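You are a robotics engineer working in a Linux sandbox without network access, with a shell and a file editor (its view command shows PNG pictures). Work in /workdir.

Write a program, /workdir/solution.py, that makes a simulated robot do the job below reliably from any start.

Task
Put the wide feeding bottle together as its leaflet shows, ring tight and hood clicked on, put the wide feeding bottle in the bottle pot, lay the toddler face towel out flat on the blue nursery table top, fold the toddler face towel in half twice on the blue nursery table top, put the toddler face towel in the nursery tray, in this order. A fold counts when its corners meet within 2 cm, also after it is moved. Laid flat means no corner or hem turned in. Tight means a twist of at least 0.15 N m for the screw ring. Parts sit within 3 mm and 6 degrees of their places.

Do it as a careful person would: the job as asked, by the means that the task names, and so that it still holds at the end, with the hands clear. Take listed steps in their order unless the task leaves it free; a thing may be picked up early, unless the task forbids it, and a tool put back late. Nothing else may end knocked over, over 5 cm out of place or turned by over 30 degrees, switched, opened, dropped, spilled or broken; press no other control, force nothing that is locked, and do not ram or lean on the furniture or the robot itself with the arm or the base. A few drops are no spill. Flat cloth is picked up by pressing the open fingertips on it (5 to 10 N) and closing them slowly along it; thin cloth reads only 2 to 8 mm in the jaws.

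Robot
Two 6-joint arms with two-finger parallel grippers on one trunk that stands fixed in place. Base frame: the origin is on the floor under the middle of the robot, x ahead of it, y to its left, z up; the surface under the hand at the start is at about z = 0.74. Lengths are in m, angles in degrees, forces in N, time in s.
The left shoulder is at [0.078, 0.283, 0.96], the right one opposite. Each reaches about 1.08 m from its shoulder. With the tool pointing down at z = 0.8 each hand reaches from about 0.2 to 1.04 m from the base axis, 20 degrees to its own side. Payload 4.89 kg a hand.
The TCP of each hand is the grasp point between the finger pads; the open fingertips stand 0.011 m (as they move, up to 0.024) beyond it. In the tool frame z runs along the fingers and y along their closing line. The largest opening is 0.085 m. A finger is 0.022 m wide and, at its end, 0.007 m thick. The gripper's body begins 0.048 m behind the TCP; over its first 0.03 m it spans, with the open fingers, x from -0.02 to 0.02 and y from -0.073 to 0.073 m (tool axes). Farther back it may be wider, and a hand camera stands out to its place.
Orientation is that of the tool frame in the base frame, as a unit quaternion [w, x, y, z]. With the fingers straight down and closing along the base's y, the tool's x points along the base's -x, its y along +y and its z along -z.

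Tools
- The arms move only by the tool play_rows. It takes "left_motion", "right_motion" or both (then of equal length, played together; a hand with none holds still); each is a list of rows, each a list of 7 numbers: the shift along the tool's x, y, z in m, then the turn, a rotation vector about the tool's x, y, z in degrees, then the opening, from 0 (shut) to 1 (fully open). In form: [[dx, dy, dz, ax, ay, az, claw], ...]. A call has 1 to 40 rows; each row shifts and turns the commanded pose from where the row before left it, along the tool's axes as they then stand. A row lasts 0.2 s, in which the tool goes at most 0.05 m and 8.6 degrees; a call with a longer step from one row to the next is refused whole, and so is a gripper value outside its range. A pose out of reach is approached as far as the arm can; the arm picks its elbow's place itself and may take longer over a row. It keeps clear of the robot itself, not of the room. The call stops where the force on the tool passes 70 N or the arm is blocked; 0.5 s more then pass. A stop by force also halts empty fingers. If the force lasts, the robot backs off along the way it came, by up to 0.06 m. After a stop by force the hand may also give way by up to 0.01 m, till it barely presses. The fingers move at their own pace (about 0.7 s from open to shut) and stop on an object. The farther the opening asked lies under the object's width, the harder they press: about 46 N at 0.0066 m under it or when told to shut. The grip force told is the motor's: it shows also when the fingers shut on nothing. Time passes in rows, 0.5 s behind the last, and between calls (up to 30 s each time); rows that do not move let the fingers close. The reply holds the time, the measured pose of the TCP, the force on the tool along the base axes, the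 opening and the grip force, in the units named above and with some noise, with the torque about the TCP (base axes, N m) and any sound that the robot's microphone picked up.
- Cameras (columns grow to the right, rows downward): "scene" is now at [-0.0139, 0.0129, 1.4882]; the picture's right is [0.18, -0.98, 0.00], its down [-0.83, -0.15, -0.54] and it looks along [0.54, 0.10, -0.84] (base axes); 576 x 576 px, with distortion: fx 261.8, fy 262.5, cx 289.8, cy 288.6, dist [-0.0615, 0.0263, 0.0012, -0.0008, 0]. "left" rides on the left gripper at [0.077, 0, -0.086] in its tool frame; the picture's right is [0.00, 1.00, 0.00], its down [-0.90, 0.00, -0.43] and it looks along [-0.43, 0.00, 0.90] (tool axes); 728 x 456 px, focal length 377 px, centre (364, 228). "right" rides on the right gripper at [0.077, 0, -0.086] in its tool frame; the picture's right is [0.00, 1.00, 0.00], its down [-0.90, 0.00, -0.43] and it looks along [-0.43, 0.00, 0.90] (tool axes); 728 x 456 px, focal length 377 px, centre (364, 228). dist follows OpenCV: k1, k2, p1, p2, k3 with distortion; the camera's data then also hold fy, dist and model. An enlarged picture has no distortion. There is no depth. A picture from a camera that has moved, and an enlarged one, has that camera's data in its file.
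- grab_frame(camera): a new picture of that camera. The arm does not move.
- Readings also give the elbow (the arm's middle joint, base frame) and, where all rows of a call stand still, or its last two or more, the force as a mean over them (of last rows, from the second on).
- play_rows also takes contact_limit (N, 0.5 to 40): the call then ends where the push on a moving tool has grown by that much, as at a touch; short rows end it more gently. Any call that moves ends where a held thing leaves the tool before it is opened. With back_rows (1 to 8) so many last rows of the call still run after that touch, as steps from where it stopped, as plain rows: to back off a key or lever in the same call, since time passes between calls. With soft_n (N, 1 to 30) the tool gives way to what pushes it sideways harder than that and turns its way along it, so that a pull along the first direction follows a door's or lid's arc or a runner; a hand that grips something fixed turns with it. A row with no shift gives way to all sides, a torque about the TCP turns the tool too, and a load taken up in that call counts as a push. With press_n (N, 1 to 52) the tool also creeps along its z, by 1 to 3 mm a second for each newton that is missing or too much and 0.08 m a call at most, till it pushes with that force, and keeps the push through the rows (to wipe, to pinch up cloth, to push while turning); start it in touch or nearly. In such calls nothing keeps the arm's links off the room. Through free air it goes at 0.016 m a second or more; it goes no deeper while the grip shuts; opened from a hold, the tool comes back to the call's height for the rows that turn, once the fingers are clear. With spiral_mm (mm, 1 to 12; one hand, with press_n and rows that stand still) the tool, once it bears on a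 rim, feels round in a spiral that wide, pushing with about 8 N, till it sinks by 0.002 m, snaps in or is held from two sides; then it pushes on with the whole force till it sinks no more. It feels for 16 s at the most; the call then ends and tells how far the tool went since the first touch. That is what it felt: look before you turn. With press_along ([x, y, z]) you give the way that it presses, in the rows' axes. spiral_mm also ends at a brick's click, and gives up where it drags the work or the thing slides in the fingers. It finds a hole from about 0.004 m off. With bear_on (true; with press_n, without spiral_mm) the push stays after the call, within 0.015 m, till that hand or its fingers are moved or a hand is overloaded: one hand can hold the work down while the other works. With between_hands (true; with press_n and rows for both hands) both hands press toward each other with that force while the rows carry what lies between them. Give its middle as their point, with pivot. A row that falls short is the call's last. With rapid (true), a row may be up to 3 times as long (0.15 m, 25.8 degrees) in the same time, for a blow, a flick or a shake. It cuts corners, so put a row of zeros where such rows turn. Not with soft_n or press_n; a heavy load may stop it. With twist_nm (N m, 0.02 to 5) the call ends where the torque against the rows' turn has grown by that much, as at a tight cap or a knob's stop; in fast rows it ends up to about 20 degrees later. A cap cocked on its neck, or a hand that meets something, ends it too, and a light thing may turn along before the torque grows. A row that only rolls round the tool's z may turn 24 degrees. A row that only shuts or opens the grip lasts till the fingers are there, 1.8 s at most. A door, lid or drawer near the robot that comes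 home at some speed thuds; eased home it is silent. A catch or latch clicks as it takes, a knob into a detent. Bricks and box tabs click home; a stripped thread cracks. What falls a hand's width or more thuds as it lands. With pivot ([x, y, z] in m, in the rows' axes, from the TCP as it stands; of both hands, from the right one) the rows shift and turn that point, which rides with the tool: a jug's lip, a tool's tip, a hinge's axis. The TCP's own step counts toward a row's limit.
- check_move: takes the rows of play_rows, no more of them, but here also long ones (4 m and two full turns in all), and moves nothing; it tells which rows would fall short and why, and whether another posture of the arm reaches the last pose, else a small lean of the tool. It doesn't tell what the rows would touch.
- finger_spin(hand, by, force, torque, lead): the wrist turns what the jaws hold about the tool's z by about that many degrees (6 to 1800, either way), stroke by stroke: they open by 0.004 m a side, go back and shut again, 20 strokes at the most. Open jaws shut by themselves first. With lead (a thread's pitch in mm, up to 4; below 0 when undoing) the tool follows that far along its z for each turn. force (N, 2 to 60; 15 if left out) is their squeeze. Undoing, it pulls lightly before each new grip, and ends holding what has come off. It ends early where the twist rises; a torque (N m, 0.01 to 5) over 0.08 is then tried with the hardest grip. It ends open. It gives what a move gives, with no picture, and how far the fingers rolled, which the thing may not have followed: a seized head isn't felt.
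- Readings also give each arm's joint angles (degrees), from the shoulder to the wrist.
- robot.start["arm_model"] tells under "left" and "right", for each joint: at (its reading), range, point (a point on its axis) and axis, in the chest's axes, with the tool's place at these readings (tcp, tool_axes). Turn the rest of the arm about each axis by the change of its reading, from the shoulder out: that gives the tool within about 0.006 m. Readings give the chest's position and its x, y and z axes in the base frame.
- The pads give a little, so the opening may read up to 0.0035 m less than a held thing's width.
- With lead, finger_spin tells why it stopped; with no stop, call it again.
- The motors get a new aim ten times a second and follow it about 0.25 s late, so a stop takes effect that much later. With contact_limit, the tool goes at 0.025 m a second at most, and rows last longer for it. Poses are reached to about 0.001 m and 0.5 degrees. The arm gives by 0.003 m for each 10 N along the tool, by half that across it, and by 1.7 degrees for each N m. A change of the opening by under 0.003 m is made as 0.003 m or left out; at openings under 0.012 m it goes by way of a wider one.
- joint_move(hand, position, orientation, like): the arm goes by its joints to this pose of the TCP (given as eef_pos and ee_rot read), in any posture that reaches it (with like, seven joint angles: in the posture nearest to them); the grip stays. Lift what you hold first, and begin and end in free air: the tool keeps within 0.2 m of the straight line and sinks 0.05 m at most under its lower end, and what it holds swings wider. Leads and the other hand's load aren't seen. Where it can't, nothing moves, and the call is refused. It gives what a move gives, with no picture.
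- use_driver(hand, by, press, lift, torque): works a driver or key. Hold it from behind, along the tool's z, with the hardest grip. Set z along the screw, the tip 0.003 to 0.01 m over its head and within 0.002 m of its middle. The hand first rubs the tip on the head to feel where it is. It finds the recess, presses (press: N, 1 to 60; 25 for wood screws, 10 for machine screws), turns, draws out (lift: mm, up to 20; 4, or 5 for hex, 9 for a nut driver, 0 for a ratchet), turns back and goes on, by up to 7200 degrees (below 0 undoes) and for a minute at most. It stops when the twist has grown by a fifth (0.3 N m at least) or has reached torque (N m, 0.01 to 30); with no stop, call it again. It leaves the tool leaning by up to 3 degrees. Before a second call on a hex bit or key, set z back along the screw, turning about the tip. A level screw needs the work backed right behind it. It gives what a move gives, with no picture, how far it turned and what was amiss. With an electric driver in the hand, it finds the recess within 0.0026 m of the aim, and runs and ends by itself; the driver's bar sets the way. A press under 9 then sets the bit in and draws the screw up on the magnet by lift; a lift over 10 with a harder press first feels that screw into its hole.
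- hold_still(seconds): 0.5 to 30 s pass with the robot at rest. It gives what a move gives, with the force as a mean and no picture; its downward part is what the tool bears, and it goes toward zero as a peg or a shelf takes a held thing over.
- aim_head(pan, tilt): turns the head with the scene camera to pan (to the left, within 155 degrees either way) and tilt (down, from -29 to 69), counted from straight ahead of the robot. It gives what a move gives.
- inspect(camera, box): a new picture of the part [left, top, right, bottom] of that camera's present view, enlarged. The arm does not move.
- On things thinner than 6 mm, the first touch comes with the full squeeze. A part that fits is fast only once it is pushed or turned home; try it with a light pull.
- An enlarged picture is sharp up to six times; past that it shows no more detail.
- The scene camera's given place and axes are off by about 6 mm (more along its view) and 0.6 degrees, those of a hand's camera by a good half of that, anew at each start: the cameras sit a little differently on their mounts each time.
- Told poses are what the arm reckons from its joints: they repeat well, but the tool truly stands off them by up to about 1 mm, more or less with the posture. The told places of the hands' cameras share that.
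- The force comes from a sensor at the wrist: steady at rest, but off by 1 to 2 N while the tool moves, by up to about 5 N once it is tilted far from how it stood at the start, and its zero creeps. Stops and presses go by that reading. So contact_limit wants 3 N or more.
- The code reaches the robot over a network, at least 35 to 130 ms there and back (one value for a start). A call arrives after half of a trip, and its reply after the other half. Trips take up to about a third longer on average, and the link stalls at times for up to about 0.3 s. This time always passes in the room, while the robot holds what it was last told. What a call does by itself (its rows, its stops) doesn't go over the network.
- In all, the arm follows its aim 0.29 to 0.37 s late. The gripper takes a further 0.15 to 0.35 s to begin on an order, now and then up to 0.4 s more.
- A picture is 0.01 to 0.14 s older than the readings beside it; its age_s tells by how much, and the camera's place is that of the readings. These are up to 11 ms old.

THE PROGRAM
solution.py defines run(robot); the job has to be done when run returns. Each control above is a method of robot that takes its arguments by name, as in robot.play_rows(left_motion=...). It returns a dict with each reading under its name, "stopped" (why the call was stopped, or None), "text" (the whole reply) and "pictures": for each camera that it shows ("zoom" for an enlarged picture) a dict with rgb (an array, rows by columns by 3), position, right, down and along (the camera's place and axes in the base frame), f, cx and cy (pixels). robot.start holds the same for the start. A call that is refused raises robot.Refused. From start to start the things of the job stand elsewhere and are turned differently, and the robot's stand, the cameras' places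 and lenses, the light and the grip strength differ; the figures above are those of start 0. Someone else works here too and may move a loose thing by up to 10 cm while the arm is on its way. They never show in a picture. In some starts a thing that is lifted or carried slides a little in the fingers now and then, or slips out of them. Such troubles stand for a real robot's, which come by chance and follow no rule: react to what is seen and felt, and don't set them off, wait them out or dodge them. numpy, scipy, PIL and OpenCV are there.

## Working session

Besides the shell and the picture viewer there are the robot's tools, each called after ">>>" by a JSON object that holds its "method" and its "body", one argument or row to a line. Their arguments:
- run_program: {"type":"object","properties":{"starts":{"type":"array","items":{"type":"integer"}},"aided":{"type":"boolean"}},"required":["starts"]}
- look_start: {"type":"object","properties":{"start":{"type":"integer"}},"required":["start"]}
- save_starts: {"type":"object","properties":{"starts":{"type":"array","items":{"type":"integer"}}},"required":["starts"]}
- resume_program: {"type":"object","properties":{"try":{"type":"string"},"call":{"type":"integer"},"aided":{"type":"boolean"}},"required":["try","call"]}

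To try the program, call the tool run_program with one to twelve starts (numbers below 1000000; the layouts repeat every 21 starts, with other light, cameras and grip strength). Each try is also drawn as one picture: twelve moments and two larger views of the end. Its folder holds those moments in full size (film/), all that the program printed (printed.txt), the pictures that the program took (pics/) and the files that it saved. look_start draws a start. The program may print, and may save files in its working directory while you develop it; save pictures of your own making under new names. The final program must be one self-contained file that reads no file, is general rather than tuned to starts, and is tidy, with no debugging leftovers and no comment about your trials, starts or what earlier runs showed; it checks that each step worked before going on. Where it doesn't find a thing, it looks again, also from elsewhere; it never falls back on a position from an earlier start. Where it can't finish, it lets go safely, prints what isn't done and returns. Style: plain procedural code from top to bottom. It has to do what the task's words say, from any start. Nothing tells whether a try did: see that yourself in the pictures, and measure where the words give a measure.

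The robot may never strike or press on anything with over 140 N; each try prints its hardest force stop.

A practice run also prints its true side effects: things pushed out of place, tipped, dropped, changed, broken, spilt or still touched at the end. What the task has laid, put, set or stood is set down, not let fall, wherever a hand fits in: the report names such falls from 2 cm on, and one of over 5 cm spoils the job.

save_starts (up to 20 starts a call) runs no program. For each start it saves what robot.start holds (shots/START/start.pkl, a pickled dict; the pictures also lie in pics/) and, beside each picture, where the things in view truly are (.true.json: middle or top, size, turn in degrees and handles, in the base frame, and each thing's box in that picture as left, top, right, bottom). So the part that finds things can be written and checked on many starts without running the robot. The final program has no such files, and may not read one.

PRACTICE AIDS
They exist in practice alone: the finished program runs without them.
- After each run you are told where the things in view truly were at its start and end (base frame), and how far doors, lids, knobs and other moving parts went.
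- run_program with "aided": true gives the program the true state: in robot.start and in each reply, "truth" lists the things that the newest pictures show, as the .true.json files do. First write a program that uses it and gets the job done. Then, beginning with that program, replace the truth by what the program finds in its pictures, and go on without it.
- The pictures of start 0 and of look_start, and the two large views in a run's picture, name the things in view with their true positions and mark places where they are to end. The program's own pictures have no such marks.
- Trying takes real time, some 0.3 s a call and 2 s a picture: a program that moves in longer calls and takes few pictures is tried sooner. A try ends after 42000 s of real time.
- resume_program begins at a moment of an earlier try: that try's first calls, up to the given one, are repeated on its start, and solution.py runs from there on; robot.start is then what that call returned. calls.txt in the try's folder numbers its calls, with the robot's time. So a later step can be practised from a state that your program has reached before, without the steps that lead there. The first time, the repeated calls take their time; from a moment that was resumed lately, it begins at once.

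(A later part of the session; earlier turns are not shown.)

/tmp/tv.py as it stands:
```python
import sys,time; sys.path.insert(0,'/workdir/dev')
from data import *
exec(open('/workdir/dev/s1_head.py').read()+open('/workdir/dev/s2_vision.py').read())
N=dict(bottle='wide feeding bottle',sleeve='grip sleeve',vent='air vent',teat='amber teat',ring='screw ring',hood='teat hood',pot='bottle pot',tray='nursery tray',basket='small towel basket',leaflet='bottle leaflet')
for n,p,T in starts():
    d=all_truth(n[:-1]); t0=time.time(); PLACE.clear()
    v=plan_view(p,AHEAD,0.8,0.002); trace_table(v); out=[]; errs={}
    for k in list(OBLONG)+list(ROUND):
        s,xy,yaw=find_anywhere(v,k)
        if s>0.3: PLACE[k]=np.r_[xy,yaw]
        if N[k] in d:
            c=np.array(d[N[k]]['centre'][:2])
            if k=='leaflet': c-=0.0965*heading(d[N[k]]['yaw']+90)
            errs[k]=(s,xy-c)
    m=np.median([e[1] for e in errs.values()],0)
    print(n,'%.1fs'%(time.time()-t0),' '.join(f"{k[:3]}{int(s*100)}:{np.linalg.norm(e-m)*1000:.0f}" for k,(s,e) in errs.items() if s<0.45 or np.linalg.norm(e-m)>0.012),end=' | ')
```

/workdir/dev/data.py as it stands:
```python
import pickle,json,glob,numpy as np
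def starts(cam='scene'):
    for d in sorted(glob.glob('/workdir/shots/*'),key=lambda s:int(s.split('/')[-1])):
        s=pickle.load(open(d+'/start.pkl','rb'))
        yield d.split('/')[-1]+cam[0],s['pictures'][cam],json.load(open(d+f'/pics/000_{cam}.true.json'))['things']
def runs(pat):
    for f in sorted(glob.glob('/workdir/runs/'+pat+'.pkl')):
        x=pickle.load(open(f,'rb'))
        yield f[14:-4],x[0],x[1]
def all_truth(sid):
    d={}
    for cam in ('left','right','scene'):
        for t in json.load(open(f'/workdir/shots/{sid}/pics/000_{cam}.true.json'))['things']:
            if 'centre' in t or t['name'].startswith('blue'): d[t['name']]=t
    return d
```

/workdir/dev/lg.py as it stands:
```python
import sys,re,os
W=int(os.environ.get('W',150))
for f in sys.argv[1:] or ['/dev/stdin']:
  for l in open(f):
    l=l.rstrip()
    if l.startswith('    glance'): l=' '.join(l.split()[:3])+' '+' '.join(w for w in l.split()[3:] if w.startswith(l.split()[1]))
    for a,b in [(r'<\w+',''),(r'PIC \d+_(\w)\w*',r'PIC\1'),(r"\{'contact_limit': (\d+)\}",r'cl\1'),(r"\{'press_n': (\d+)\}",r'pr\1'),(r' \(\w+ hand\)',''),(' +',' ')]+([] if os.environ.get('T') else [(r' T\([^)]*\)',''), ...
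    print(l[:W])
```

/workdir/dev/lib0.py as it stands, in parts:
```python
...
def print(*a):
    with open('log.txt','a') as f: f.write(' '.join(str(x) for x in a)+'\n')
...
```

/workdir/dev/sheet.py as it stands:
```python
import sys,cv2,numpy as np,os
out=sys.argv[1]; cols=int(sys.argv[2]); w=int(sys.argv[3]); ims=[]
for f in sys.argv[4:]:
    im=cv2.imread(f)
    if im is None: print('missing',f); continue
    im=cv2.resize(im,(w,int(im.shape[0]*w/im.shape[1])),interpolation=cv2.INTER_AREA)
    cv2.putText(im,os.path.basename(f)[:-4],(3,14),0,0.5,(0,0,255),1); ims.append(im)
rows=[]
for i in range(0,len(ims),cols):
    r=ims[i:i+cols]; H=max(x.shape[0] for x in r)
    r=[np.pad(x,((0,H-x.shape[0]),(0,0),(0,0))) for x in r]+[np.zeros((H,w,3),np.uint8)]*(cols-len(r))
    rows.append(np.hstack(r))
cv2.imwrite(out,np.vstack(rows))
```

```bash
cd /workdir; for s in 0 9 13 18; do echo == $s; T=1 W=190 python3 dev/lg.py runs/013_start$s/log.txt | awk '/lower_to_seat:657|rock|start_ring:736|tighten_ring:76[167]|tighten_ring:776|mount_hood:797|take_back|GIVEUP/ || /PICr.*ring\(/' | grep -v survey | head -40; done
```

```text
== 0
#77 138s lower_to_seat:657 R(364.7,301.7,867.3) o35.2 F(0.3,0.7,1.4) T(-8,3,1) cl4 row 8: touch
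#91 161s lower_to_seat:657 R(365.1,301.7,887.5) o16.8 F(0.6,0.7,1.8) T(-7,8,0) cl4 row 8: touch
#110 PICr ring(365,302,914,0)
#114 203s lower_to_seat:657 R(364.8,302.5,862.7) o49.6 F(0.7,0.6,1.8) T(-12,14,1) cl4 row 9: touch
#115 206s start_ring:736 R(365,302.8,860.8) o49.6 F(-0.2,0.3,6.5) T(-23,10,3) pr8
#116 PICr bottle(364,303,792,0) sleeve(365,303,767,0) ring(364,303,849,0)
#118 PICr bottle(364,303,813,0) sleeve(364,303,788,0) vent(364,303,864,0) teat(364,303,890,0) ring(364,303,870,0)
#121 219s tighten_ring:761 L(549.5,-50.7,979.2) o50.4 F(-1.2,0.9,3.1)
#122 225s tighten_ring:766 R(549.9,-51,1039.1) o50.0 F(-0.2,0.9,0.7)
#123 230s tighten_ring:767 R(549.4,-51,1037.2) o49.6 F(0.7,0.3,-0.3) T(11,29,2) {'twist_nm': 0.25}
#124 235s tighten_ring:766 R(549.6,-51.1,1037.3) o49.6 F(0.3,0.2,-0.2)
#125 240s tighten_ring:767 R(549.7,-51.4,1035.2) o49.6 F(0.9,1.2,1.8) T(-10,43,1) {'twist_nm': 0.25}
#126 246s tighten_ring:766 R(550.1,-51.5,1035.2) o49.6 F(0.1,0.9,0.3)
#127 248s tighten_ring:767 R(549.7,-51.9,1034.4) o48.8 F(0.2,-1.3,0.7) T(6,25,-17) {'twist_nm': 0.25} row 7: the torque grew by the amount asked
#131 259s tighten_ring:776 R(351.2,294.6,857.1) o48.8 F(0.1,-0.1,1.7) T(-4,5,0) cl4 row 7: touch
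#133 PICr bottle(352,296,792,0) sleeve(352,296,767,0) vent(352,296,843,0) teat(352,296,870,0) ring(352,296,845,0)
#145 284s lower_to_seat:657 R(351.5,294.5,880.8) o50.0 F(0.5,0.3,1.1) T(-5,7,1) cl4 row 9: touch
#146 286s mount_hood:797 R(352.3,295.6,877.2) o50.0 F(1.4,-2.4,26.2) T(-5,11,-3) pr35 heard: snap
#149 PICr bottle(417,-135,872,0) sleeve(417,-135,846,0) vent(418,-135,923,0) teat(418,-134,949,0) ring(418,-135,924,0) hood(418,-135,951,0)
#152 PICr bottle(368,-136,797,1) sleeve(367,-135,772,1) vent(369,-136,848,1) teat(369,-136,874,1) ring(369,-136,849,1) hood(369,-136,876,1)
== 9
#56 96s lower_to_seat:657 R(698,-99.7,867) o36.0 F(0.7,0.6,1.3) T(-9,11,2) cl4 row 8: touch
#70 119s lower_to_seat:657 R(697.8,-99.9,887.9) o17.6 F(0.2,0.8,1.5) T(-13,5,1) cl4 row 8: touch
#90 PICr ring(699,-97,914,0)
#92 160s lower_to_seat:657 R(699.3,-97.4,861.9) o50.4 F(0.3,0.1,1.8) T(-4,12,0) cl4 row 9: touch
#93 163s start_ring:736 R(699.5,-97,860.4) o50.4 F(0.6,0.3,6.1) T(-7,8,3) pr8
#94 PICr ring(699,-97,849,0)
#96 PICr bottle(699,-97,813,0) sleeve(699,-97,788,0) vent(699,-97,864,0) teat(699,-97,890,0) ring(699,-97,870,0)
#99 174s tighten_ring:761 L(550.2,-49.7,980.4) o49.2 F(-5.3,-3.6,4.3)
#100 180s tighten_ring:766 R(550.1,-49.6,1038.6) o50.4 F(0.6,0.3,0.6)
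#101 185s tighten_ring:767 R(550.2,-50,1036.2) o50.4 F(0.8,0.2,0.6) T(-7,15,3) {'twist_nm': 0.25}
#102 190s tighten_ring:766 R(550.3,-50.1,1036.2) o50.4 F(0.8,0.4,0.3)
#103 195s tighten_ring:767 R(550.1,-49.7,1034.3) o50.4 F(-0.2,1.3,0.2) T(-19,-38,-2) {'twist_nm': 0.25}
#104 200s tighten_ring:766 R(550.2,-49.9,1034.3) o50.4 F(0.3,0.6,-0.3)
#105 202s tighten_ring:767 R(549.7,-50,1033.9) o49.2 F(0.6,0.7,0.3) T(-13,7,-5) {'twist_nm': 0.25} row 8: the torque grew by the amount asked
#109 213s tighten_ring:776 R(700,-95.8,856.3) o49.2 F(0.3,0.6,1) T(-6,2,1) cl4 row 7: touch
#111 PICr bottle(700,-96,792,0) sleeve(700,-96,767,0) vent(700,-96,843,0) teat(700,-96,870,0) ring(700,-96,845,0)
#124 238s lower_to_seat:657 R(699.9,-96.3,881.1) o50.8 F(0.9,-0.1,1.8) T(3,11,0) cl4 row 9: touch
#125 239s mount_hood:797 R(700.7,-95.6,879.2) o50.8 F(-1,-1.8,27.1) T(-20,8,1) pr35 heard: snap
#128 PICr bottle(475,93,868,1) sleeve(475,93,842,1) vent(476,92,919,1) teat(476,92,945,1) ring(476,92,920,1) hood(476,92,947,1)
#131 PICr bottle(428,91,797,0) sleeve(428,92,771,0) vent(428,91,848,0) teat(428,91,874,0) ring(428,91,849,0) hood(428,91,876,0)
== 13
#62 99s lower_to_seat:657 R(443.7,274.2,867.7) o35.6 F(-0.1,0.2,0.5) T(-4,-4,2) cl4 row 9: touch
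#76 122s lower_to_seat:657 R(443.5,274.3,887.6) o17.6 F(-0.3,-0.4,0.6) T(4,-1,1) cl4 row 8: touch
#96 PICr ring(447,269,914,0)
#98 161s lower_to_seat:657 R(447.1,268.3,862.1) o49.7 F(-0.4,-0.3,0.8) T(6,-5,1) cl4 row 9: touch
#99 163s start_ring:736 R(447.9,268.4,860.3) o49.7 F(0.3,0.4,7.5) T(5,-8,4) pr8
#100 PICr ring(448,268,849,0)
#102 PICr bottle(448,268,812,0) sleeve(448,268,787,0) vent(448,268,863,0) teat(447,268,889,0) ring(448,268,869,0)
#105 176s tighten_ring:761 L(549.1,-49.9,979.4) o49.1 F(2.5,-0.8,0.7)
#106 181s tighten_ring:766 R(549.8,-50.9,1038) o49.1 F(-2.8,-1.2,0.5)
#107 186s tighten_ring:767 R(550,-50.7,1036) o49.1 F(-3.9,-1.4,0) T(10,-2,3) {'twist_nm': 0.25}
#108 191s tighten_ring:766 R(549.9,-50.4,1036) o49.1 F(-0.8,-2.2,0.1)
#109 196s tighten_ring:767 R(550,-50.6,1034.3) o49.1 F(-3.1,-1,-0.7) T(1,-17,3) {'twist_nm': 0.25}
#110 201s tighten_ring:766 R(549.9,-50.7,1034.6) o49.1 F(-2.4,-0.9,1.6)
#111 203s tighten_ring:767 R(549.6,-50.8,1034) o49.1 F(-1.8,-0.7,-0.3) T(31,2,-3) {'twist_nm': 0.25} row 7: the torque grew by the amount asked
#115 214s tighten_ring:776 R(443.6,267.9,856.7) o48.8 F(-0.8,0.1,-0.3) T(-2,-13,1) cl4 row 7: touch
#117 PICr bottle(443,268,792,0) sleeve(443,267,767,0) vent(443,268,843,0) teat(443,268,870,0) ring(443,268,845,0)
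#129 238s lower_to_seat:657 R(443.8,267.3,880.7) o50.0 F(-0.4,-0.4,0.2) T(6,-8,1) cl4 row 9: touch
#130 240s mount_hood:797 R(444,268.4,875.9) o50.0 F(-4.6,-2.6,25.9) T(-2,4,3) pr35 heard: snap
#133 PICr bottle(341,-126,869,1) sleeve(340,-126,843,1) vent(342,-126,920,1) teat(342,-127,946,1) ring(342,-126,921,1) hood(342,-126,948,1)
#136 PICr bottle(302,-128,849,0) sleeve(301,-128,823,0) vent(302,-128,900,0) teat(302,-128,926,0) ring(302,-128,901,0) hood(302,-128,928,0)
#138 PICr bottle(351,-128,868,0) sleeve(351,-127,842,0) vent(352,-128,918,0) teat(352,-128,945,0) ring(352,-128,920,0) hood(352,-128,946,0)
#141 PICr bottle(301,-129,848,0) sleeve(300,-129,823,0) vent(301,-128,899,0) teat(301,-128,925,0) ring(301,-128,901,0) hood(301,-128,927,0)
#143 PICr bottle(351,-129,868,0) sleeve(350,-129,843,0) vent(351,-129,919,0) teat(351,-129,945,0) ring(351,-129,920,0) hood(351,-129,947,0)
#146 PICr bottle(301,-130,848,0) sleeve(300,-130,823,0) vent(301,-129,899,0) teat(302,-129,926,0) ring(301,-129,901,0) hood(302,-129,927,0)
#148 PICr bottle(351,-131,867,1) sleeve(350,-130,842,1) vent(351,-130,918,1) teat(351,-130,945,1) ring(351,-130,920,1) hood(351,-130,946,1)
#151 PICr bottle(301,-130,848,1) sleeve(301,-130,823,1) vent(302,-130,899,1) teat(302,-130,926,1) ring(302,-130,901,1) hood(302,-129,927,1) pot(299,-124,770,0)
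#153 PICr bottle(351,-130,867,1) sleeve(350,-130,842,1) vent(351,-130,918,1) teat(352,-129,945,1) ring(351,-129,920,1) hood(351,-129,946,1)
#156 PICr bottle(302,-130,848,1) sleeve(301,-130,823,1) vent(302,-130,899,1) teat(302,-130,926,1) ring(302,-130,901,1) hood(302,-129,927,1)
GIVEUP the bottle did not go into the pot
== 18
#71 119s lower_to_seat:657 R(526.2,-214.4,866.9) o35.3 F(-0.6,0.3,1.4) T(-1,-8,1) cl4 row 8: touch
#86 142s lower_to_seat:657 R(526.6,-214.3,890.5) o15.6 F(-0.6,1,0.4) T(-12,-7,0) cl4 row 7: touch
#110 PICr ring(690,79,751,0)
#118 PICr ring(527,-214,913,0)
#120 205s lower_to_seat:657 R(526.9,-214.1,862.1) o48.7 F(-1.3,0.5,1.7) T(-8,-15,0) cl4 row 9: touch
#121 207s start_ring:736 R(527.1,-213.9,860.3) o48.7 F(-1.5,-0.4,7.4) T(-5,2,2) pr8
#122 PICr sleeve(528,-215,767,0) ring(527,-214,849,0)
#124 PICr bottle(527,-214,813,0) sleeve(528,-215,788,0) vent(527,-214,864,0) teat(527,-214,891,0) ring(527,-214,870,0)
#127 219s tighten_ring:761 L(550.3,-49.5,981) o50.4 F(-8.6,2.9,2.5)
#128 224s tighten_ring:766 R(549.7,-49.6,1039.8) o48.7 F(2.4,1.3,0.5)
#129 229s tighten_ring:767 R(550.2,-50.3,1037.6) o48.7 F(3.1,-0.1,0.3) T(-11,-31,2) {'twist_nm': 0.25}
#130 235s tighten_ring:766 R(550.2,-49.8,1037.5) o48.7 F(1.9,1.4,-0.2)
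#131 239s tighten_ring:767 R(550.5,-50.4,1035.2) o48.7 F(1.9,0.5,2.1) T(-7,-36,-1) {'twist_nm': 0.25}
#132 245s tighten_ring:766 R(549.7,-49.3,1035.5) o49.2 F(2.5,1.3,-0.5)
#133 246s tighten_ring:767 R(550.2,-49.5,1034.9) o48.7 F(-0.9,0.7,0.7) T(-8,-21,-5) {'twist_nm': 0.25} row 7: the torque grew by the amount asked
#137 257s tighten_ring:776 R(530.4,-213.6,856.8) o48.7 F(-0.2,0.5,1.2) T(-7,-4,1) cl4 row 7: touch
#139 PICr bottle(530,-214,792,0) sleeve(529,-214,767,0) vent(530,-213,843,0) teat(530,-214,870,0) ring(530,-214,845,0)
#153 284s lower_to_seat:657 R(530.4,-213.4,880.3) o50.4 F(-0.3,0.5,2) T(-8,2,0) cl4 row 9: touch
#154 285s mount_hood:797 R(530.5,-213.1,875.2) o50.4 F(-4,0.3,23.2) T(-10,11,5) pr35 heard: snap
#157 PICr bottle(688,-277,868,0) sleeve(688,-276,843,0) vent(688,-278,919,0) teat(688,-278,945,0) ring(688,-277,920,0) hood(688,-278,947,0)
#160 PICr bottle(635,-278,797,0) sleeve(634,-277,771,0) vent(635,-278,848,0) teat(635,-278,874,0) ring(635,-278,849,0) hood(635,-278,876,0)
```

```bash
cd /workdir; ls runs/013_start3/*.jpg | sed -n 20,36p; ls runs/013_start0/*.jpg | sed -n 20,38p; grep -n "tighten_ring:767" runs/013_start3/log.txt runs/013_start6/log.txt; ls runs/013_start3 | grep -v -E 'jpg|pkl'
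```

```text
runs/013_start3/069_r_bring_over_bottle_mount_on_neck.jpg
runs/013_start3/073_r_seen_on_bottle_mount_on_neck.jpg
runs/013_start3/075_r_glance_close_on.jpg
runs/013_start3/078_r_close_on_fetch.jpg
runs/013_start3/083_r_glance_close_on.jpg
runs/013_start3/086_r_close_on_fetch.jpg
runs/013_start3/090_r_bring_over_bottle_start_ring.jpg
runs/013_start3/094_r_start_ring_experiment.jpg
runs/013_start3/096_r_start_ring_experiment.jpg
runs/013_start3/107_r_seen_on_bottle_tighten_ring.jpg
runs/013_start3/109_r_glance_close_on.jpg
runs/013_start3/112_r_close_on_fetch.jpg
runs/013_start3/116_r_bring_over_bottle_mount_hood.jpg
runs/013_start3/123_r_glance_put_in_pot.jpg
runs/013_start3/126_r_put_in_pot_experiment.jpg
runs/013_start3/129_s_look_at_towel_spread_towel.jpg
runs/013_start3/130_s_look_at_towel_spread_towel.jpg
runs/013_start0/069_r_close_on_fetch.jpg
runs/013_start0/073_r_bring_over_bottle_mount_on_neck.jpg
runs/013_start0/079_r_seen_on_bottle_mount_on_neck.jpg
runs/013_start0/081_r_glance_close_on.jpg
runs/013_start0/084_r_close_on_fetch.jpg
runs/013_start0/088_r_bring_over_bottle_mount_on_neck.jpg
runs/013_start0/093_r_seen_on_bottle_mount_on_neck.jpg
runs/013_start0/095_r_glance_close_on.jpg
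runs/013_start0/098_r_close_on_fetch.jpg
runs/013_start0/103_r_glance_close_on.jpg
runs/013_start0/106_r_close_on_fetch.jpg
runs/013_start0/110_r_bring_over_bottle_start_ring.jpg
runs/013_start0/116_r_start_ring_experiment.jpg
runs/013_start0/118_r_start_ring_experiment.jpg
runs/013_start0/133_r_seen_on_bottle_tighten_ring.jpg
runs/013_start0/135_r_glance_close_on.jpg
runs/013_start0/138_r_close_on_fetch.jpg
runs/013_start0/143_r_bring_over_bottle_mount_hood.jpg
runs/013_start0/149_r_glance_put_in_pot.jpg
runs/013_start3/log.txt:128:#101 177s tighten_ring:767<experiment R(550.2,-50.5,1038.9) o50.0 F(0.3,-0.3,-0.5) T(8,-7,-16) {'twist_nm': 0.25} row 4 (right hand): the torque grew by the amount asked
runs/013_start6/log.txt:135:#108 182s tighten_ring:767<experiment R(549.1,-49.2,1039.1) o49.2 F(-0.5,0,0.5) T(-13,1,-20) {'twist_nm': 0.25} row 4 (right hand): the torque grew by the amount asked
calls.txt
film.png
log.txt
printed.txt
solution.py
```

```bash
cd /workdir; python3 - <<'E'
import pickle,glob,numpy as np
S={'wide feeding bottle':'bottle','air vent':'vent','amber teat':'teat','screw ring':'ring'}
for s in (3,6,0,9,13,18):
    print('==',s)
    for f in sorted(glob.glob(f'runs/013_start{s}/*_r_*ring*.pkl')):
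        p,tr,st=pickle.load(open(f,'rb'))
        d={S[t['name']]:t for t in tr if t['name'] in S and 'centre' in t}
        b=np.array(d['bottle']['centre']) if 'bottle' in d else 0
        print(f.split('/')[-1][:22],'yaw',round(st['AIM']['right'][3]),' '.join(f"{k}({','.join(f'{v*1000:.1f}' for v in np.array(t['centre'])-b)}|y{t['yaw']:.0f}|t{t['tilt']:.1f})" for k,t in d.items()))
E
python3 dev/sheet.py /tmp/a.png 2 700 runs/013_start3/096_r*.jpg runs/013_start3/107_r*.jpg runs/013_start0/118_r*.jpg runs/013_start0/133_r*.jpg
```

```text
== 3
030_r_bring_over_bottl yaw 90 bottle(0.0,0.0,0.0|y-18|t0.0) vent(52.0,-214.0,-42.0|y40|t0.0) teat(287.0,-356.0,-32.0|y-139|t0.0) ring(285.0,-268.0,-41.0|y-6|t0.0)
055_r_bring_over_bottl yaw 90 bottle(0.0,0.0,0.0|y-17|t0.0) vent(0.0,0.0,75.0|y36|t0.0) teat(283.0,-357.0,-32.0|y-139|t0.0) ring(281.0,-269.0,-41.0|y-6|t0.0)
069_r_bring_over_bottl yaw 90 bottle(0.0,0.0,0.0|y-17|t0.0) vent(-1.0,0.0,51.0|y35|t0.0) teat(0.0,0.0,93.0|y-138|t0.0) ring(281.0,-269.0,-41.0|y-6|t0.0)
090_r_bring_over_bottl yaw 90 bottle(0.0,0.0,0.0|y-15|t0.0) vent(0.0,0.0,51.0|y36|t0.0) teat(0.0,0.0,78.0|y-137|t0.0) ring(0.0,-1.0,121.0|y-7|t0.0)
094_r_start_ring_exper yaw -110 bottle(0.0,0.0,0.0|y-24|t0.0) vent(1.0,0.0,52.0|y24|t1.0) teat(1.0,0.0,78.0|y-145|t1.0) ring(0.0,0.0,57.0|y153|t0.0)
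096_r_start_ring_exper yaw -110 bottle(0.0,0.0,0.0|y-24|t0.0) vent(1.0,1.0,51.0|y24|t0.0) teat(0.0,1.0,77.0|y-145|t0.0) ring(0.0,1.0,56.0|y153|t0.0)
107_r_seen_on_bottle_t yaw 1 bottle(0.0,0.0,0.0|y-126|t0.0) vent(0.0,0.0,52.0|y-106|t4.0) teat(1.0,-1.0,79.0|y84|t4.0) ring(0.0,0.0,57.0|y24|t0.0)
116_r_bring_over_bottl yaw 90 bottle(0.0,0.0,0.0|y-126|t0.0) vent(0.0,0.0,52.0|y-106|t4.0) teat(1.0,-1.0,79.0|y84|t4.0) ring(0.0,0.0,57.0|y24|t0.0)
== 6
030_r_bring_over_bottl yaw 90 bottle(0.0,0.0,0.0|y104|t0.0) vent(-81.0,136.0,-42.0|y9|t0.0) teat(-140.0,-111.0,-32.0|y-162|t0.0) ring(-298.0,0.0,-41.0|y-8|t0.0)
056_r_bring_over_bottl yaw 90 bottle(0.0,0.0,0.0|y103|t0.0) vent(0.0,0.0,77.0|y10|t0.0) teat(-141.0,-114.0,-32.0|y-162|t0.0) ring(-299.0,-3.0,-41.0|y-8|t0.0)
070_r_bring_over_bottl yaw 90 bottle(0.0,0.0,0.0|y103|t0.0) vent(0.0,-1.0,51.0|y10|t0.0) teat(0.0,0.0,94.0|y-163|t0.0) ring(-299.0,-3.0,-41.0|y-8|t0.0)
092_r_bring_over_bottl yaw 90 bottle(0.0,0.0,0.0|y103|t0.0) vent(0.0,-1.0,51.0|y11|t0.0) teat(0.0,-1.0,78.0|y-167|t0.0) ring(-1.0,0.0,121.0|y-10|t0.0)
101_r_start_ring_exper yaw -110 bottle(0.0,0.0,0.0|y94|t0.0) vent(0.0,1.0,52.0|y-6|t1.0) teat(1.0,1.0,78.0|y177|t1.0) ring(0.0,0.0,57.0|y147|t0.0)
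103_r_start_ring_exper yaw -110 bottle(0.0,0.0,0.0|y94|t0.0) vent(0.0,1.0,51.0|y-6|t0.0) teat(1.0,0.0,77.0|y176|t0.0) ring(0.0,0.0,56.0|y147|t0.0)
114_r_seen_on_bottle_t yaw 0 bottle(0.0,0.0,0.0|y-12|t0.0) vent(0.0,0.0,52.0|y-136|t4.0) teat(1.0,0.0,79.0|y46|t4.0) ring(0.0,0.0,57.0|y17|t0.0)
123_r_bring_over_bottl yaw 90 bottle(0.0,0.0,0.0|y-12|t0.0) vent(0.0,0.0,52.0|y-136|t4.0) teat(1.0,0.0,79.0|y46|t4.0) ring(0.0,0.0,57.0|y17|t0.0)
== 0
030_r_bring_over_bottl yaw 90 bottle(0.0,0.0,0.0|y83|t0.0) vent(178.0,-38.0,-42.0|y-76|t0.0) teat(112.0,-102.0,-32.0|y114|t0.0) ring(156.0,-191.0,-41.0|y-159|t0.0)
073_r_bring_over_bottl yaw 90 bottle(0.0,0.0,0.0|y83|t0.0) vent(1.0,0.0,75.0|y-12|t0.0) teat(111.0,-103.0,-32.0|y114|t0.0) ring(155.0,-192.0,-41.0|y-159|t0.0)
088_r_bring_over_bottl yaw 90 bottle(0.0,0.0,0.0|y83|t0.0) vent(0.0,0.0,51.0|y-12|t0.0) teat(1.0,1.0,94.0|y113|t0.0) ring(155.0,-192.0,-41.0|y-159|t0.0)
110_r_bring_over_bottl yaw 90 bottle(0.0,0.0,0.0|y83|t0.0) vent(0.0,0.0,51.0|y-12|t0.0) teat(0.0,0.0,78.0|y111|t0.0) ring(1.0,0.0,122.0|y-160|t0.0)
116_r_start_ring_exper yaw -110 bottle(0.0,0.0,0.0|y73|t0.0) vent(0.0,0.0,51.0|y-22|t0.0) teat(0.0,0.0,78.0|y101|t0.0) ring(0.0,0.0,57.0|y0|t0.0)
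118_r_start_ring_exper yaw -110 bottle(0.0,0.0,0.0|y73|t0.0) vent(0.0,0.0,51.0|y-22|t0.0) teat(0.0,0.0,77.0|y101|t0.0) ring(0.0,0.0,57.0|y0|t0.0)
133_r_seen_on_bottle_t yaw 2 bottle(0.0,0.0,0.0|y3|t0.0) vent(0.0,0.0,51.0|y-92|t0.0) teat(0.0,0.0,78.0|y31|t0.0) ring(0.0,0.0,53.0|y108|t0.0)
143_r_bring_over_bottl yaw 90 bottle(0.0,0.0,0.0|y3|t0.0) vent(0.0,0.0,51.0|y-92|t0.0) teat(0.0,0.0,78.0|y31|t0.0) ring(0.0,0.0,53.0|y108|t0.0)
== 9
030_r_bring_over_bottl yaw 90 bottle(0.0,0.0,0.0|y45|t0.0) vent(-42.0,258.0,-42.0|y-111|t0.0) teat(-299.0,91.0,-32.0|y16|t0.0) ring(-122.0,282.0,-41.0|y-174|t0.0)
054_r_bring_over_bottl yaw 90 bottle(0.0,0.0,0.0|y45|t0.0) vent(0.0,0.0,75.0|y-111|t0.0) teat(-301.0,90.0,-32.0|y16|t0.0) ring(-124.0,281.0,-41.0|y-174|t0.0)
067_r_bring_over_bottl yaw 90 bottle(0.0,0.0,0.0|y45|t0.0) vent(0.0,0.0,51.0|y-111|t0.0) teat(0.0,-1.0,94.0|y0|t1.0) ring(-124.0,281.0,-41.0|y-174|t0.0)
090_r_bring_over_bottl yaw 90 bottle(0.0,0.0,0.0|y45|t0.0) vent(0.0,0.0,51.0|y-111|t0.0) teat(0.0,0.0,78.0|y0|t0.0) ring(0.0,1.0,122.0|y-174|t0.0)
094_r_start_ring_exper yaw -110 bottle(0.0,0.0,0.0|y29|t0.0) vent(0.0,0.0,51.0|y-128|t0.0) teat(0.0,0.0,78.0|y-17|t0.0) ring(0.0,0.0,57.0|y-14|t0.0)
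096_r_start_ring_exper yaw -110 bottle(0.0,0.0,0.0|y29|t0.0) vent(0.0,0.0,51.0|y-127|t0.0) teat(0.0,0.0,77.0|y-16|t0.0) ring(0.0,0.0,57.0|y-14|t0.0)
111_r_seen_on_bottle_t yaw 0 bottle(0.0,0.0,0.0|y-35|t0.0) vent(0.0,0.0,51.0|y168|t0.0) teat(0.0,0.0,78.0|y-81|t0.0) ring(0.0,0.0,53.0|y105|t0.0)
120_r_bring_over_bottl yaw 90 bottle(0.0,0.0,0.0|y-35|t0.0) vent(0.0,0.0,51.0|y168|t0.0) teat(0.0,0.0,78.0|y-81|t0.0) ring(0.0,0.0,53.0|y105|t0.0)
== 13
033_r_bring_over_bottl yaw 90 bottle(0.0,0.0,0.0|y-20|t0.0) vent(130.0,-81.0,-42.0|y162|t0.0) teat(74.0,-198.0,-32.0|y-68|t0.0) ring(176.0,-197.0,-41.0|y99|t0.0)
059_r_bring_over_bottl yaw 90 bottle(0.0,0.0,0.0|y-19|t0.0) vent(0.0,1.0,76.0|y164|t0.0) teat(71.0,-192.0,-32.0|y-68|t0.0) ring(173.0,-191.0,-41.0|y99|t0.0)
073_r_bring_over_bottl yaw 90 bottle(0.0,0.0,0.0|y-19|t0.0) vent(0.0,0.0,51.0|y164|t0.0) teat(0.0,1.0,94.0|y-71|t1.0) ring(173.0,-191.0,-41.0|y99|t0.0)
096_r_bring_over_bottl yaw 90 bottle(0.0,0.0,0.0|y-16|t0.0) vent(0.0,0.0,51.0|y166|t0.0) teat(0.0,0.0,78.0|y-70|t0.0) ring(0.0,0.0,122.0|y102|t0.0)
100_r_start_ring_exper yaw -110 bottle(0.0,0.0,0.0|y-28|t0.0) vent(0.0,0.0,51.0|y155|t0.0) teat(0.0,0.0,77.0|y-82|t0.0) ring(0.0,0.0,56.0|y-98|t0.0)
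102_r_start_ring_exper yaw -110 bottle(0.0,0.0,0.0|y-28|t0.0) vent(0.0,0.0,51.0|y155|t0.0) teat(-1.0,0.0,77.0|y-82|t0.0) ring(0.0,0.0,57.0|y-98|t0.0)
117_r_seen_on_bottle_t yaw 1 bottle(0.0,0.0,0.0|y-98|t0.0) vent(0.0,0.0,51.0|y85|t0.0) teat(0.0,0.0,78.0|y-152|t0.0) ring(0.0,0.0,53.0|y15|t0.0)
127_r_bring_over_bottl yaw 90 bottle(0.0,0.0,0.0|y-98|t0.0) vent(0.0,0.0,51.0|y85|t0.0) teat(0.0,0.0,78.0|y-152|t0.0) ring(0.0,0.0,53.0|y15|t0.0)
== 18
031_r_bring_over_bottl yaw 90 bottle(0.0,0.0,0.0|y-135|t0.0) vent(232.0,389.0,-42.0|y146|t0.0) teat(88.0,127.0,-32.0|y1|t0.0) ring(236.0,306.0,-41.0|y74|t0.0)
068_r_bring_over_bottl yaw 90 bottle(0.0,0.0,0.0|y-135|t0.0) vent(1.0,-2.0,76.0|y-146|t1.0) teat(88.0,128.0,-32.0|y1|t0.0) ring(236.0,307.0,-41.0|y74|t0.0)
083_r_bring_over_bottl yaw 90 bottle(0.0,0.0,0.0|y-135|t0.0) vent(0.0,-1.0,51.0|y-146|t0.0) teat(1.0,-3.0,91.0|y45|t1.0) ring(236.0,307.0,-41.0|y74|t0.0)
118_r_bring_over_bottl yaw 90 bottle(0.0,0.0,0.0|y-135|t0.0) vent(0.0,0.0,51.0|y-146|t0.0) teat(0.0,0.0,78.0|y44|t0.0) ring(0.0,0.0,121.0|y105|t0.0)
122_r_start_ring_exper yaw -110 bottle(0.0,0.0,0.0|y-139|t0.0) vent(0.0,0.0,51.0|y-152|t0.0) teat(1.0,0.0,78.0|y40|t0.0) ring(0.0,0.0,57.0|y-95|t0.0)
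124_r_start_ring_exper yaw -110 bottle(0.0,0.0,0.0|y-139|t0.0) vent(0.0,0.0,51.0|y-152|t0.0) teat(0.0,0.0,78.0|y40|t0.0) ring(0.0,0.0,57.0|y-95|t0.0)
139_r_seen_on_bottle_t yaw 1 bottle(0.0,0.0,0.0|y143|t0.0) vent(0.0,1.0,51.0|y131|t0.0) teat(0.0,0.0,78.0|y-37|t0.0) ring(0.0,0.0,53.0|y16|t0.0)
150_r_bring_over_bottl yaw 90 bottle(0.0,0.0,0.0|y143|t0.0) vent(0.0,1.0,51.0|y131|t0.0) teat(0.0,0.0,78.0|y-37|t0.0) ring(0.0,0.0,53.0|y16|t0.0)
```

View /tmp/a.png

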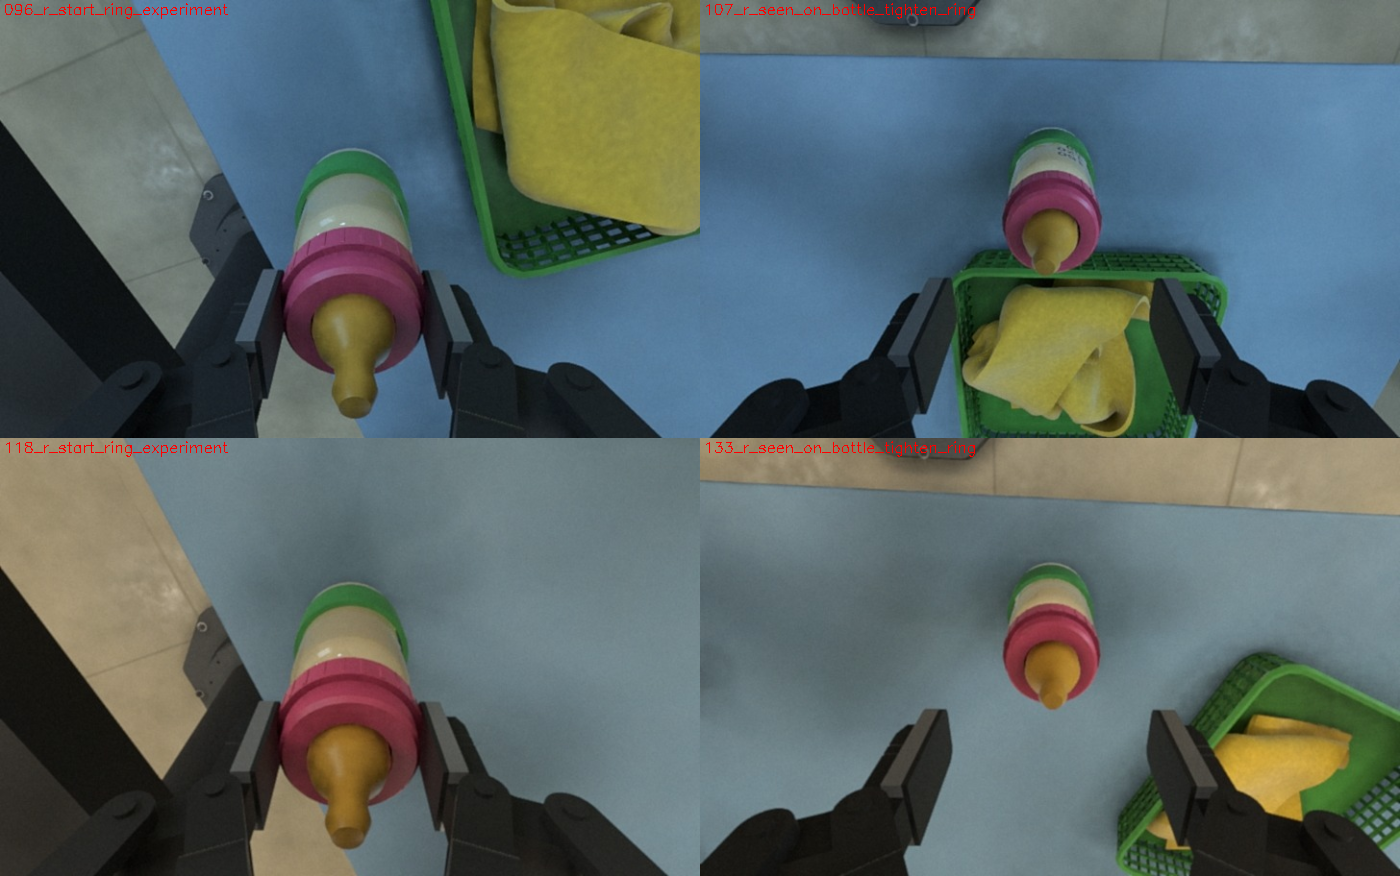

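```bash
cd /workdir; T=1 W=170 python3 dev/lg.py runs/013_start13/log.txt | sed -n '/^#131/,/^#143/p' | cut -c1-150; grep -o 'pot([0-9,-]*)' runs/013_start13/log.txt | uniq | tr '\n' ' '; python3 dev/sheet.py /tmp/a.png 2 600 runs/013_start13/133_r*.jpg runs/013_start13/136_r*.jpg runs/013_start0/149_r*.jpg runs/013_start0/152_r*.jpg
```

```text
#131 241s mount_hood:801 R(443.7,267.3,878.9) o50.0 F(-0.3,-0.3,-1.4)
#132 244s carry:531 R(342.5,-126.1,952.7) o50.0 F(-0.3,0,-1.8)
#133 PICr bottle(341,-126,869,1) sleeve(340,-126,843,1) vent(342,-126,920,1) teat(342,-127,946,1) ring(342,-126,921,1) hood(342,-126,948,1)
glance pot True pot(301,-127)
#134 246s put_in_pot:837 R(301.8,-128.1,952.9) o50.0 F(-0.3,-0.3,-1.2)
#135 248s put_in_pot:838 R(302.2,-128.1,932.3) o50.0 F(-0.4,-0.1,0) T(1,-9,1) cl4 row 6: touch
#136 PICr bottle(302,-128,849,0) sleeve(301,-128,823,0) vent(302,-128,900,0) teat(302,-128,926,0) ring(302,-128,901,0) hood(302,-128,928,0)
#137 250s carry:531 R(352.2,-127.5,951.2) o50.0 F(-1,0,-0.9)
#138 PICr bottle(351,-128,868,0) sleeve(351,-127,842,0) vent(352,-128,918,0) teat(352,-128,945,0) ring(352,-128,920,0) hood(352,-128,946,0)
glance pot True pot(301,-127)
#139 251s put_in_pot:837 R(301.9,-128.2,950.5) o50.0 F(0.1,-0.3,-0.6)
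#140 253s put_in_pot:838 R(301.9,-128,931.5) o50.0 F(-0.2,-0.3,-0.7) T(4,-1,-1) cl4 row 6: touch
#141 PICr bottle(301,-129,848,0) sleeve(300,-129,823,0) vent(301,-128,899,0) teat(301,-128,925,0) ring(301,-128,901,0) hood(301,-128,927,0)
#142 255s carry:531 R(351.6,-128.4,951.4) o50.0 F(-1.2,0.1,-1.5)
#143 PICr bottle(351,-129,868,0) sleeve(350,-129,843,0) vent(351,-129,919,0) teat(351,-129,945,0) ring(351,-129,920,0) hood(351,-129,947,0)
pot(300,-122) pot(295,-126) pot(297,-122,770,0) pot(295,-126) pot(301,-127) pot(301,-129) pot(299,-124,770,0) pot(302,-129) pot(298,-130) pot(298,-131) pot(298,-130) 
```

View /tmp/a.png

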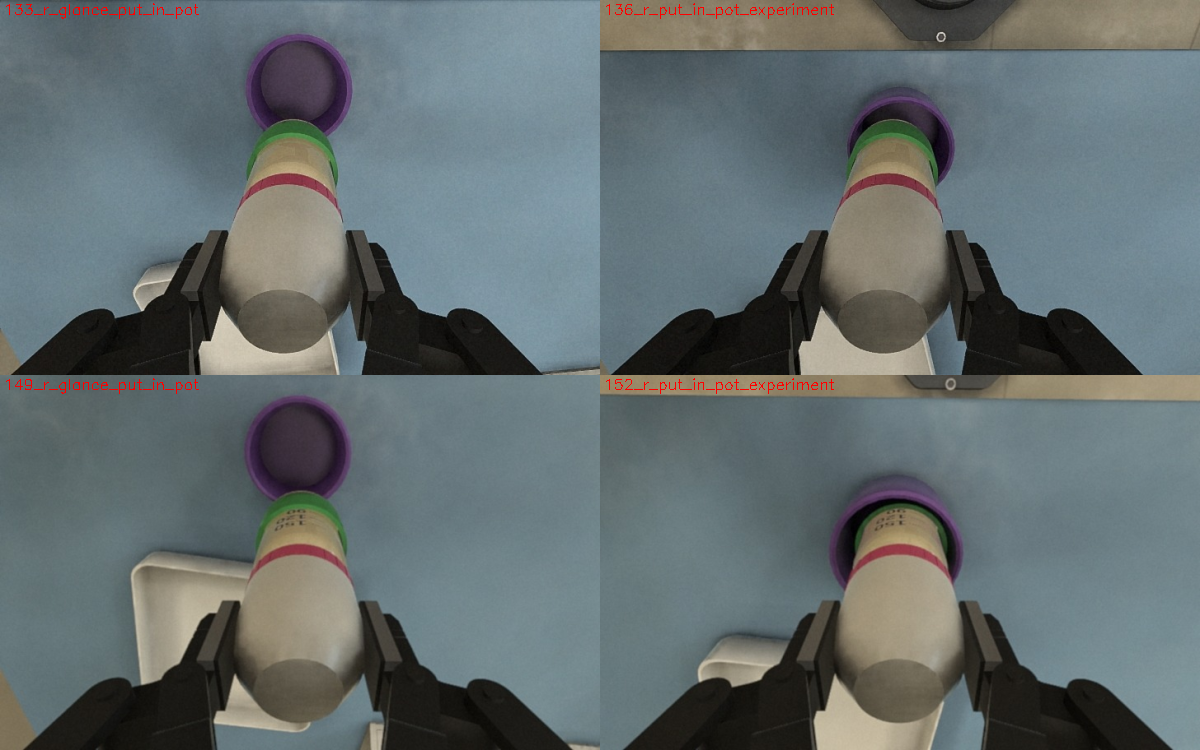

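```bash
cd /workdir
cat > dev/tseq.sh <<'E'
#!/bin/bash
# tseq.sh out size cols rundirs... : zoomed scene looks at the towel, in order
out=$1; size=$2; cols=$3; shift 3; fs=()
for d in "$@"; do n=0; for f in $(ls $d/*_s_look_at_towel_*.pkl | awk 'NR%2==0'); do fs+=($f); n=$((n+1)); done; while [ $((n%cols)) -ne 0 ]; do fs+=(none); n=$((n+1)); done; done
python3 dev/tv.py $out $cols $size "${fs[@]}"
E
chmod +x dev/tseq.sh; ls runs/013_start0/*_s_*.pkl | sed 's/.*\///' | tr '\n' ' '; for s in 0 13; do echo; echo == $s; W=200 python3 dev/lg.py runs/013_start$s/log.txt | sed -n '/look_at_towel/,$p' | grep -E 'towel \(|look_at|best_c|stretch |towel_place|corner_below|pinch:' | awk '!/pinch:/ || ++n%3==0' | cut -c1-150 | sed 's/ bottle.*towel/ towel/'; done
```

```text
002_s_begin_experiment.pkl 003_s_survey_begin.pkl 155_s_look_at_towel_spread_towel.pkl 156_s_look_at_towel_spread_towel.pkl 157_s_look_at_towel_pull_from_heap.pkl 158_s_look_at_towel_pull_from_heap.pkl 170_s_look_at_towel_spread_towel.pkl 171_s_look_at_towel_spread_towel.pkl 182_s_look_at_towel_spread_towel.pkl 183_s_look_at_towel_spread_towel.pkl 193_s_look_at_towel_spread_towel.pkl 194_s_look_at_towel_spread_towel.pkl 207_s_look_at_towel_spread_towel.pkl 208_s_look_at_towel_spread_towel.pkl 218_s_look_at_towel_spread_towel.pkl 219_s_look_at_towel_spread_towel.pkl 229_s_look_at_towel_spread_towel.pkl 230_s_look_at_towel_spread_towel.pkl 240_s_look_at_towel_spread_towel.pkl 241_s_look_at_towel_spread_towel.pkl 
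== 0
 look_at_towel area 0.0222 (450,476|118|0.04) (474,452|143|0.03) (587,405|85|0.37) (623,429|78|0.53) (627,488|154|0.04) (640,522|132|0.01) (642,562|98
 look_at_towel area 0.0203 (454,433|144|0.02) (561,388|87|0.33) (596,411|79|0.40) (600,466|155|0.05) (612,498|137|0.01) (613,540|95|0.01) (480,544|139
#162 PICl towel (612,503,775) (620,433,747) (603,455,756) (464,573,747) open 0.26
#165 318s pinch:1003 L(536.8,467.8,796.7) o12.0 F-0.5
 towel_place 0.265x0.332 at (505,141) yaw -8 room 57
 towel_place 0.220x0.200 at (525,151) yaw 0 room 70
#170 PICs towel (680,109,743) (504,61,743) (588,82,789) (602,202,743) open 0.25
 look_at_towel area 0.0230 (507,61|91|0.61) (677,107|104|0.50) (676,160|105|0.30) (599,255|105|0.01) (532,208|125|0.02)
 best_corners l(507,61)
 corner_below d(-3.9,4.1) 94
#177 353s pinch:1003 L(516.6,82.1,780.5) o2.4 F0.5
 towel_place 0.265x0.332 at (505,141) yaw -8 room 57
 towel_place 0.220x0.200 at (525,151) yaw 0 room 70
#182 PICs towel (406,219,776) (618,146,759) (388,282,744) (550,77,743) open 0.41
 look_at_towel area 0.0328 (488,30|131|0.01) (550,75|93|0.50) (629,144|77|0.65) (393,275|85|0.79) (371,258|117|0.22)
 best_corners l(393,275) r(550,75)
 corner_below d(-6.3,7.6) 89
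 corner_below d(-2.3,1.4) 91
#190 389s pinch:1003 L(387.2,258,781.3) o5.2 F0.1 R(526.6,84.8,777.9) o0.0 F0.2 row 3: the held thing left the tool
#193 PICs towel (410,225,773) (615,151,759) (412,292,744) (553,78,743) open 0.41
 look_at_towel area 0.0330 (553,74|87|0.51) (625,148|81|0.68) (417,285|98|0.69) (382,266|100|0.39)
 best_corners l(417,285) r(625,148)
 corner_below d(-7.3,7.6) 100
 corner_below d(-13.3,-8.6) 98
#201 414s pinch:1003 L(409.8,270.9,782.8) o2.8 F0 R(584.3,141.8,779.5) o2.4 F-0.1
 towel_place 0.265x0.332 at (505,141) yaw -8 room 57
 stretch 0.247
 towel_place 0.332x0.275 at (505,171) yaw 0 room 46
#207 PICs towel (496,-17,743) (695,37,757) (623,356,743) (381,251,746) open 0.85
 look_at_towel area 0.0722 (499,-17|90|0.86) (703,37|85|0.90) (622,348|91|0.87) (387,245|92|0.75)
 best_corners l(622,348) r(703,37)
 corner_below d(-1.2,9.3) 89
 corner_below d(-8.7,2.6) 102
#215 452s pinch:1003 L(616.2,335.4,780) o6.8 F0.5 R(675.7,55.9,778.8) o0.0 F0.1 row 3: the held thing left the tool
#218 PICs towel (482,-21,743) (708,43,755) (638,359,743) (393,302,746) open 0.93
 look_at_towel area 0.0798 (485,-20|89|0.89) (713,42|79|0.88) (637,351|81|0.90) (399,297|94|0.85)
 best_corners l(399,297) r(485,-20)
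 corner_below d(-7.7,8.2) 94
 corner_below d(-2.5,1.4) 89
#226 477s pinch:1003 L(404.7,287.6,779.5) o0.0 F0.3 R(486.7,3.7,779) o0.0 F-0.3
 look_at_towel area 0.0798 (484,-20|88|0.89) (714,43|81|0.88) (636,352|80|0.90) (398,296|92|0.85)
 best_corners l(636,352) r(714,43)
 corner_below d(1.1,10.4) 83
 corner_below d(-7.7,0.6) 95
#237 506s pinch:1003 L(630,335,780.2) o0.0 F0.1 R(683.5,60.9,779.1) o0.0 F0
#240 PICs towel (481,-21,743) (713,46,755) (639,361,743) (393,302,746) open 0.94
 look_at_towel area 0.0806 (484,-20|89|0.90) (718,44|77|0.87) (638,353|81|0.91) (398,297|94|0.81)
 best_corners l(398,297) r(484,-20)
 corner_below d(-6.7,8.5) 93
 corner_below d(-1.6,1.1) 89
#248 534s pinch:1003 L(404.2,287.8,780.6) o0.0 F0.4 R(487.1,3.2,779.6) o0.0 F0.3

== 13
 look_at_towel area 0.0225 (394,482|119|0.05) (425,452|123|0.02) (572,435|97|0.31) (587,527|133|0.01) (584,574|100|0.01) (443,578|129|0.03) (407,574|1
 look_at_towel area 0.0206 (376,463|117|0.04) (406,434|125|0.02) (546,417|97|0.26) (562,507|128|0.01) (561,547|97|0.01) (423,553|132|0.04) (389,549|10
#168 PICl towel (561,502,776) (570,433,755) (554,456,776) (407,576,747) open 0.25
#171 290s pinch:1003 L(482,478.8,795.6) o9.2 F-0.3
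 towel_place 0.265x0.332 at (457,174) yaw -4 room 62
 towel_place 0.220x0.200 at (487,164) yaw 0 room 70
#176 PICs towel (624,93,743) (493,80,751) (537,88,777) (494,142,743) open 0.3
 look_at_towel area 0.0275 (437,92|122|0.05) (493,78|111|0.23) (593,51|116|0.11) (619,90|100|0.50) (616,170|144|0.26) (611,195|173|0.35) (546,257|122|
 best_corners l(546,257) r(619,90)
 corner_below d(-8.1,-1.2) 126
 corner_below d(3.7,9.4) 90
#185 327s pinch:1003 L(542.3,235.8,791) o7.2 F-0.1 R(601.2,101.3,783) o2.9 F0
 towel_place 0.265x0.332 at (457,174) yaw -4 room 62
 stretch 0.158
 towel_place 0.280x0.200 at (467,144) yaw 0 room 70
#191 PICs towel (522,14,747) (383,78,752) (493,105,754) (475,200,743) open 0.42
 look_at_towel area 0.0395 (383,77|100|0.54) (520,13|95|0.61) (586,37|96|0.05) (603,145|116|0.33) (592,250|101|0.57) (501,262|106|0.11) (422,233|120|0
 best_corners l(592,250) r(520,13)
 corner_below d(-7.4,-15.9) 122
 corner_below d(6.6,8) 88
#200 360s pinch:1003 L(575.5,214.9,789) o8.5 F0 R(535.2,42.1,780.6) o2.9 F0.4
 towel_place 0.265x0.332 at (457,174) yaw -4 room 62
 stretch 0.191
 towel_place 0.280x0.219 at (457,164) yaw 0 room 70
#206 PICs towel (526,47,743) (409,100,753) (505,153,754) (460,234,743) open 0.4
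 look_at_towel area 0.0367 (409,99|101|0.53) (523,45|91|0.69) (595,89|104|0.04) (608,202|97|0.53) (579,294|102|0.50) (476,294|106|0.04)
 best_corners l(608,202) r(523,45)
 corner_below d(-21.4,-0.7) 108
 corner_below d(8.8,0) 91
#215 397s pinch:1003 L(565.2,205.6,788) o5.9 F-0.4 R(544.6,64.6,780.8) o4.0 F-0.2
 towel_place 0.265x0.332 at (457,174) yaw -4 room 62
 stretch 0.320
 towel_place 0.265x0.348 at (447,174) yaw -8 room 61
#221 PICs towel (563,-16,755) (362,115,753) (559,248,769) (565,253,742) open 0.56
 look_at_towel area 0.0509 (364,113|102|0.68) (572,-16|17|0.04) (621,341|61|0.83)
 best_corners l(621,341) r(364,113)
 corner_below d(-8.1,-9.4) 73
 corner_below d(6.1,6.1) 98
#230 436s pinch:1003 L(589,311.4,778.5) o7.9 F-0.6 R(388.7,131.8,778.9) o4.3 F0.1
 towel_place 0.265x0.332 at (457,174) yaw -4 room 62
 stretch 0.287
 towel_place 0.265x0.315 at (447,174) yaw -4 room 70
#236 PICs towel (354,111,743) (533,7,783) (575,229,775) (495,258,759) open 0.49
 look_at_towel area 0.0456 (352,107|92|0.81) (559,4|68|0.12) (589,336|70|0.85)
 best_corners l(589,336) r(352,107)
 corner_below d(-18.6,-4.8) 74
 corner_below d(9.1,4) 91
#245 473s pinch:1003 L(553.7,301.3,789.5) o4.9 F0.1 R(381.6,120.8,779) o4.0 F-0.2
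 towel_place 0.265x0.332 at (457,174) yaw -4 room 62
 stretch 0.311
 towel_place 0.265x0.339 at (447,174) yaw -8 room 63
#251 PICs towel (541,-2,762) (376,167,750) (564,287,744) (437,302,745) open 0.51
 look_at_towel area 0.0466 (559,-3|45|0.46) (636,284|105|0.41) (605,345|123|0.30) (436,300|96|0.61) (377,164|102|0.52)
 best_corners l(436,300) r(559,-3)
 corner_below d(-0.6,3.5) 94
 corner_below d(-6.9,14) 36
#260 512s pinch:1003 L(452.8,290.1,781) o7.2 F0.3 R(539.5,42,779.2) o4.3 F-0.5
 towel_place 0.265x0.332 at (457,174) yaw -4 room 62
 stretch 0.279
 towel_place 0.280x0.307 at (447,164) yaw -4 room 67
#266 PICs towel (588,-18,743) (328,-15,750) (337,320,748) (591,307,756) open 0.98
 look_at_towel area 0.0885 (328,-18|97|0.87) (583,-20|106|0.80) (596,306|85|0.89) (336,317|93|0.90)
 best_corners l(336,317) r(328,-18)
 corner_below d(-0.9,3) 96
 corner_below d(6.8,8.2) 96
#275 551s pinch:1003 L(345.1,299.3,781) o0.0 F-0.4 R(344.5,9.2,779.7) o0.0 F-0.6 row 3: the held thing left the tool
```

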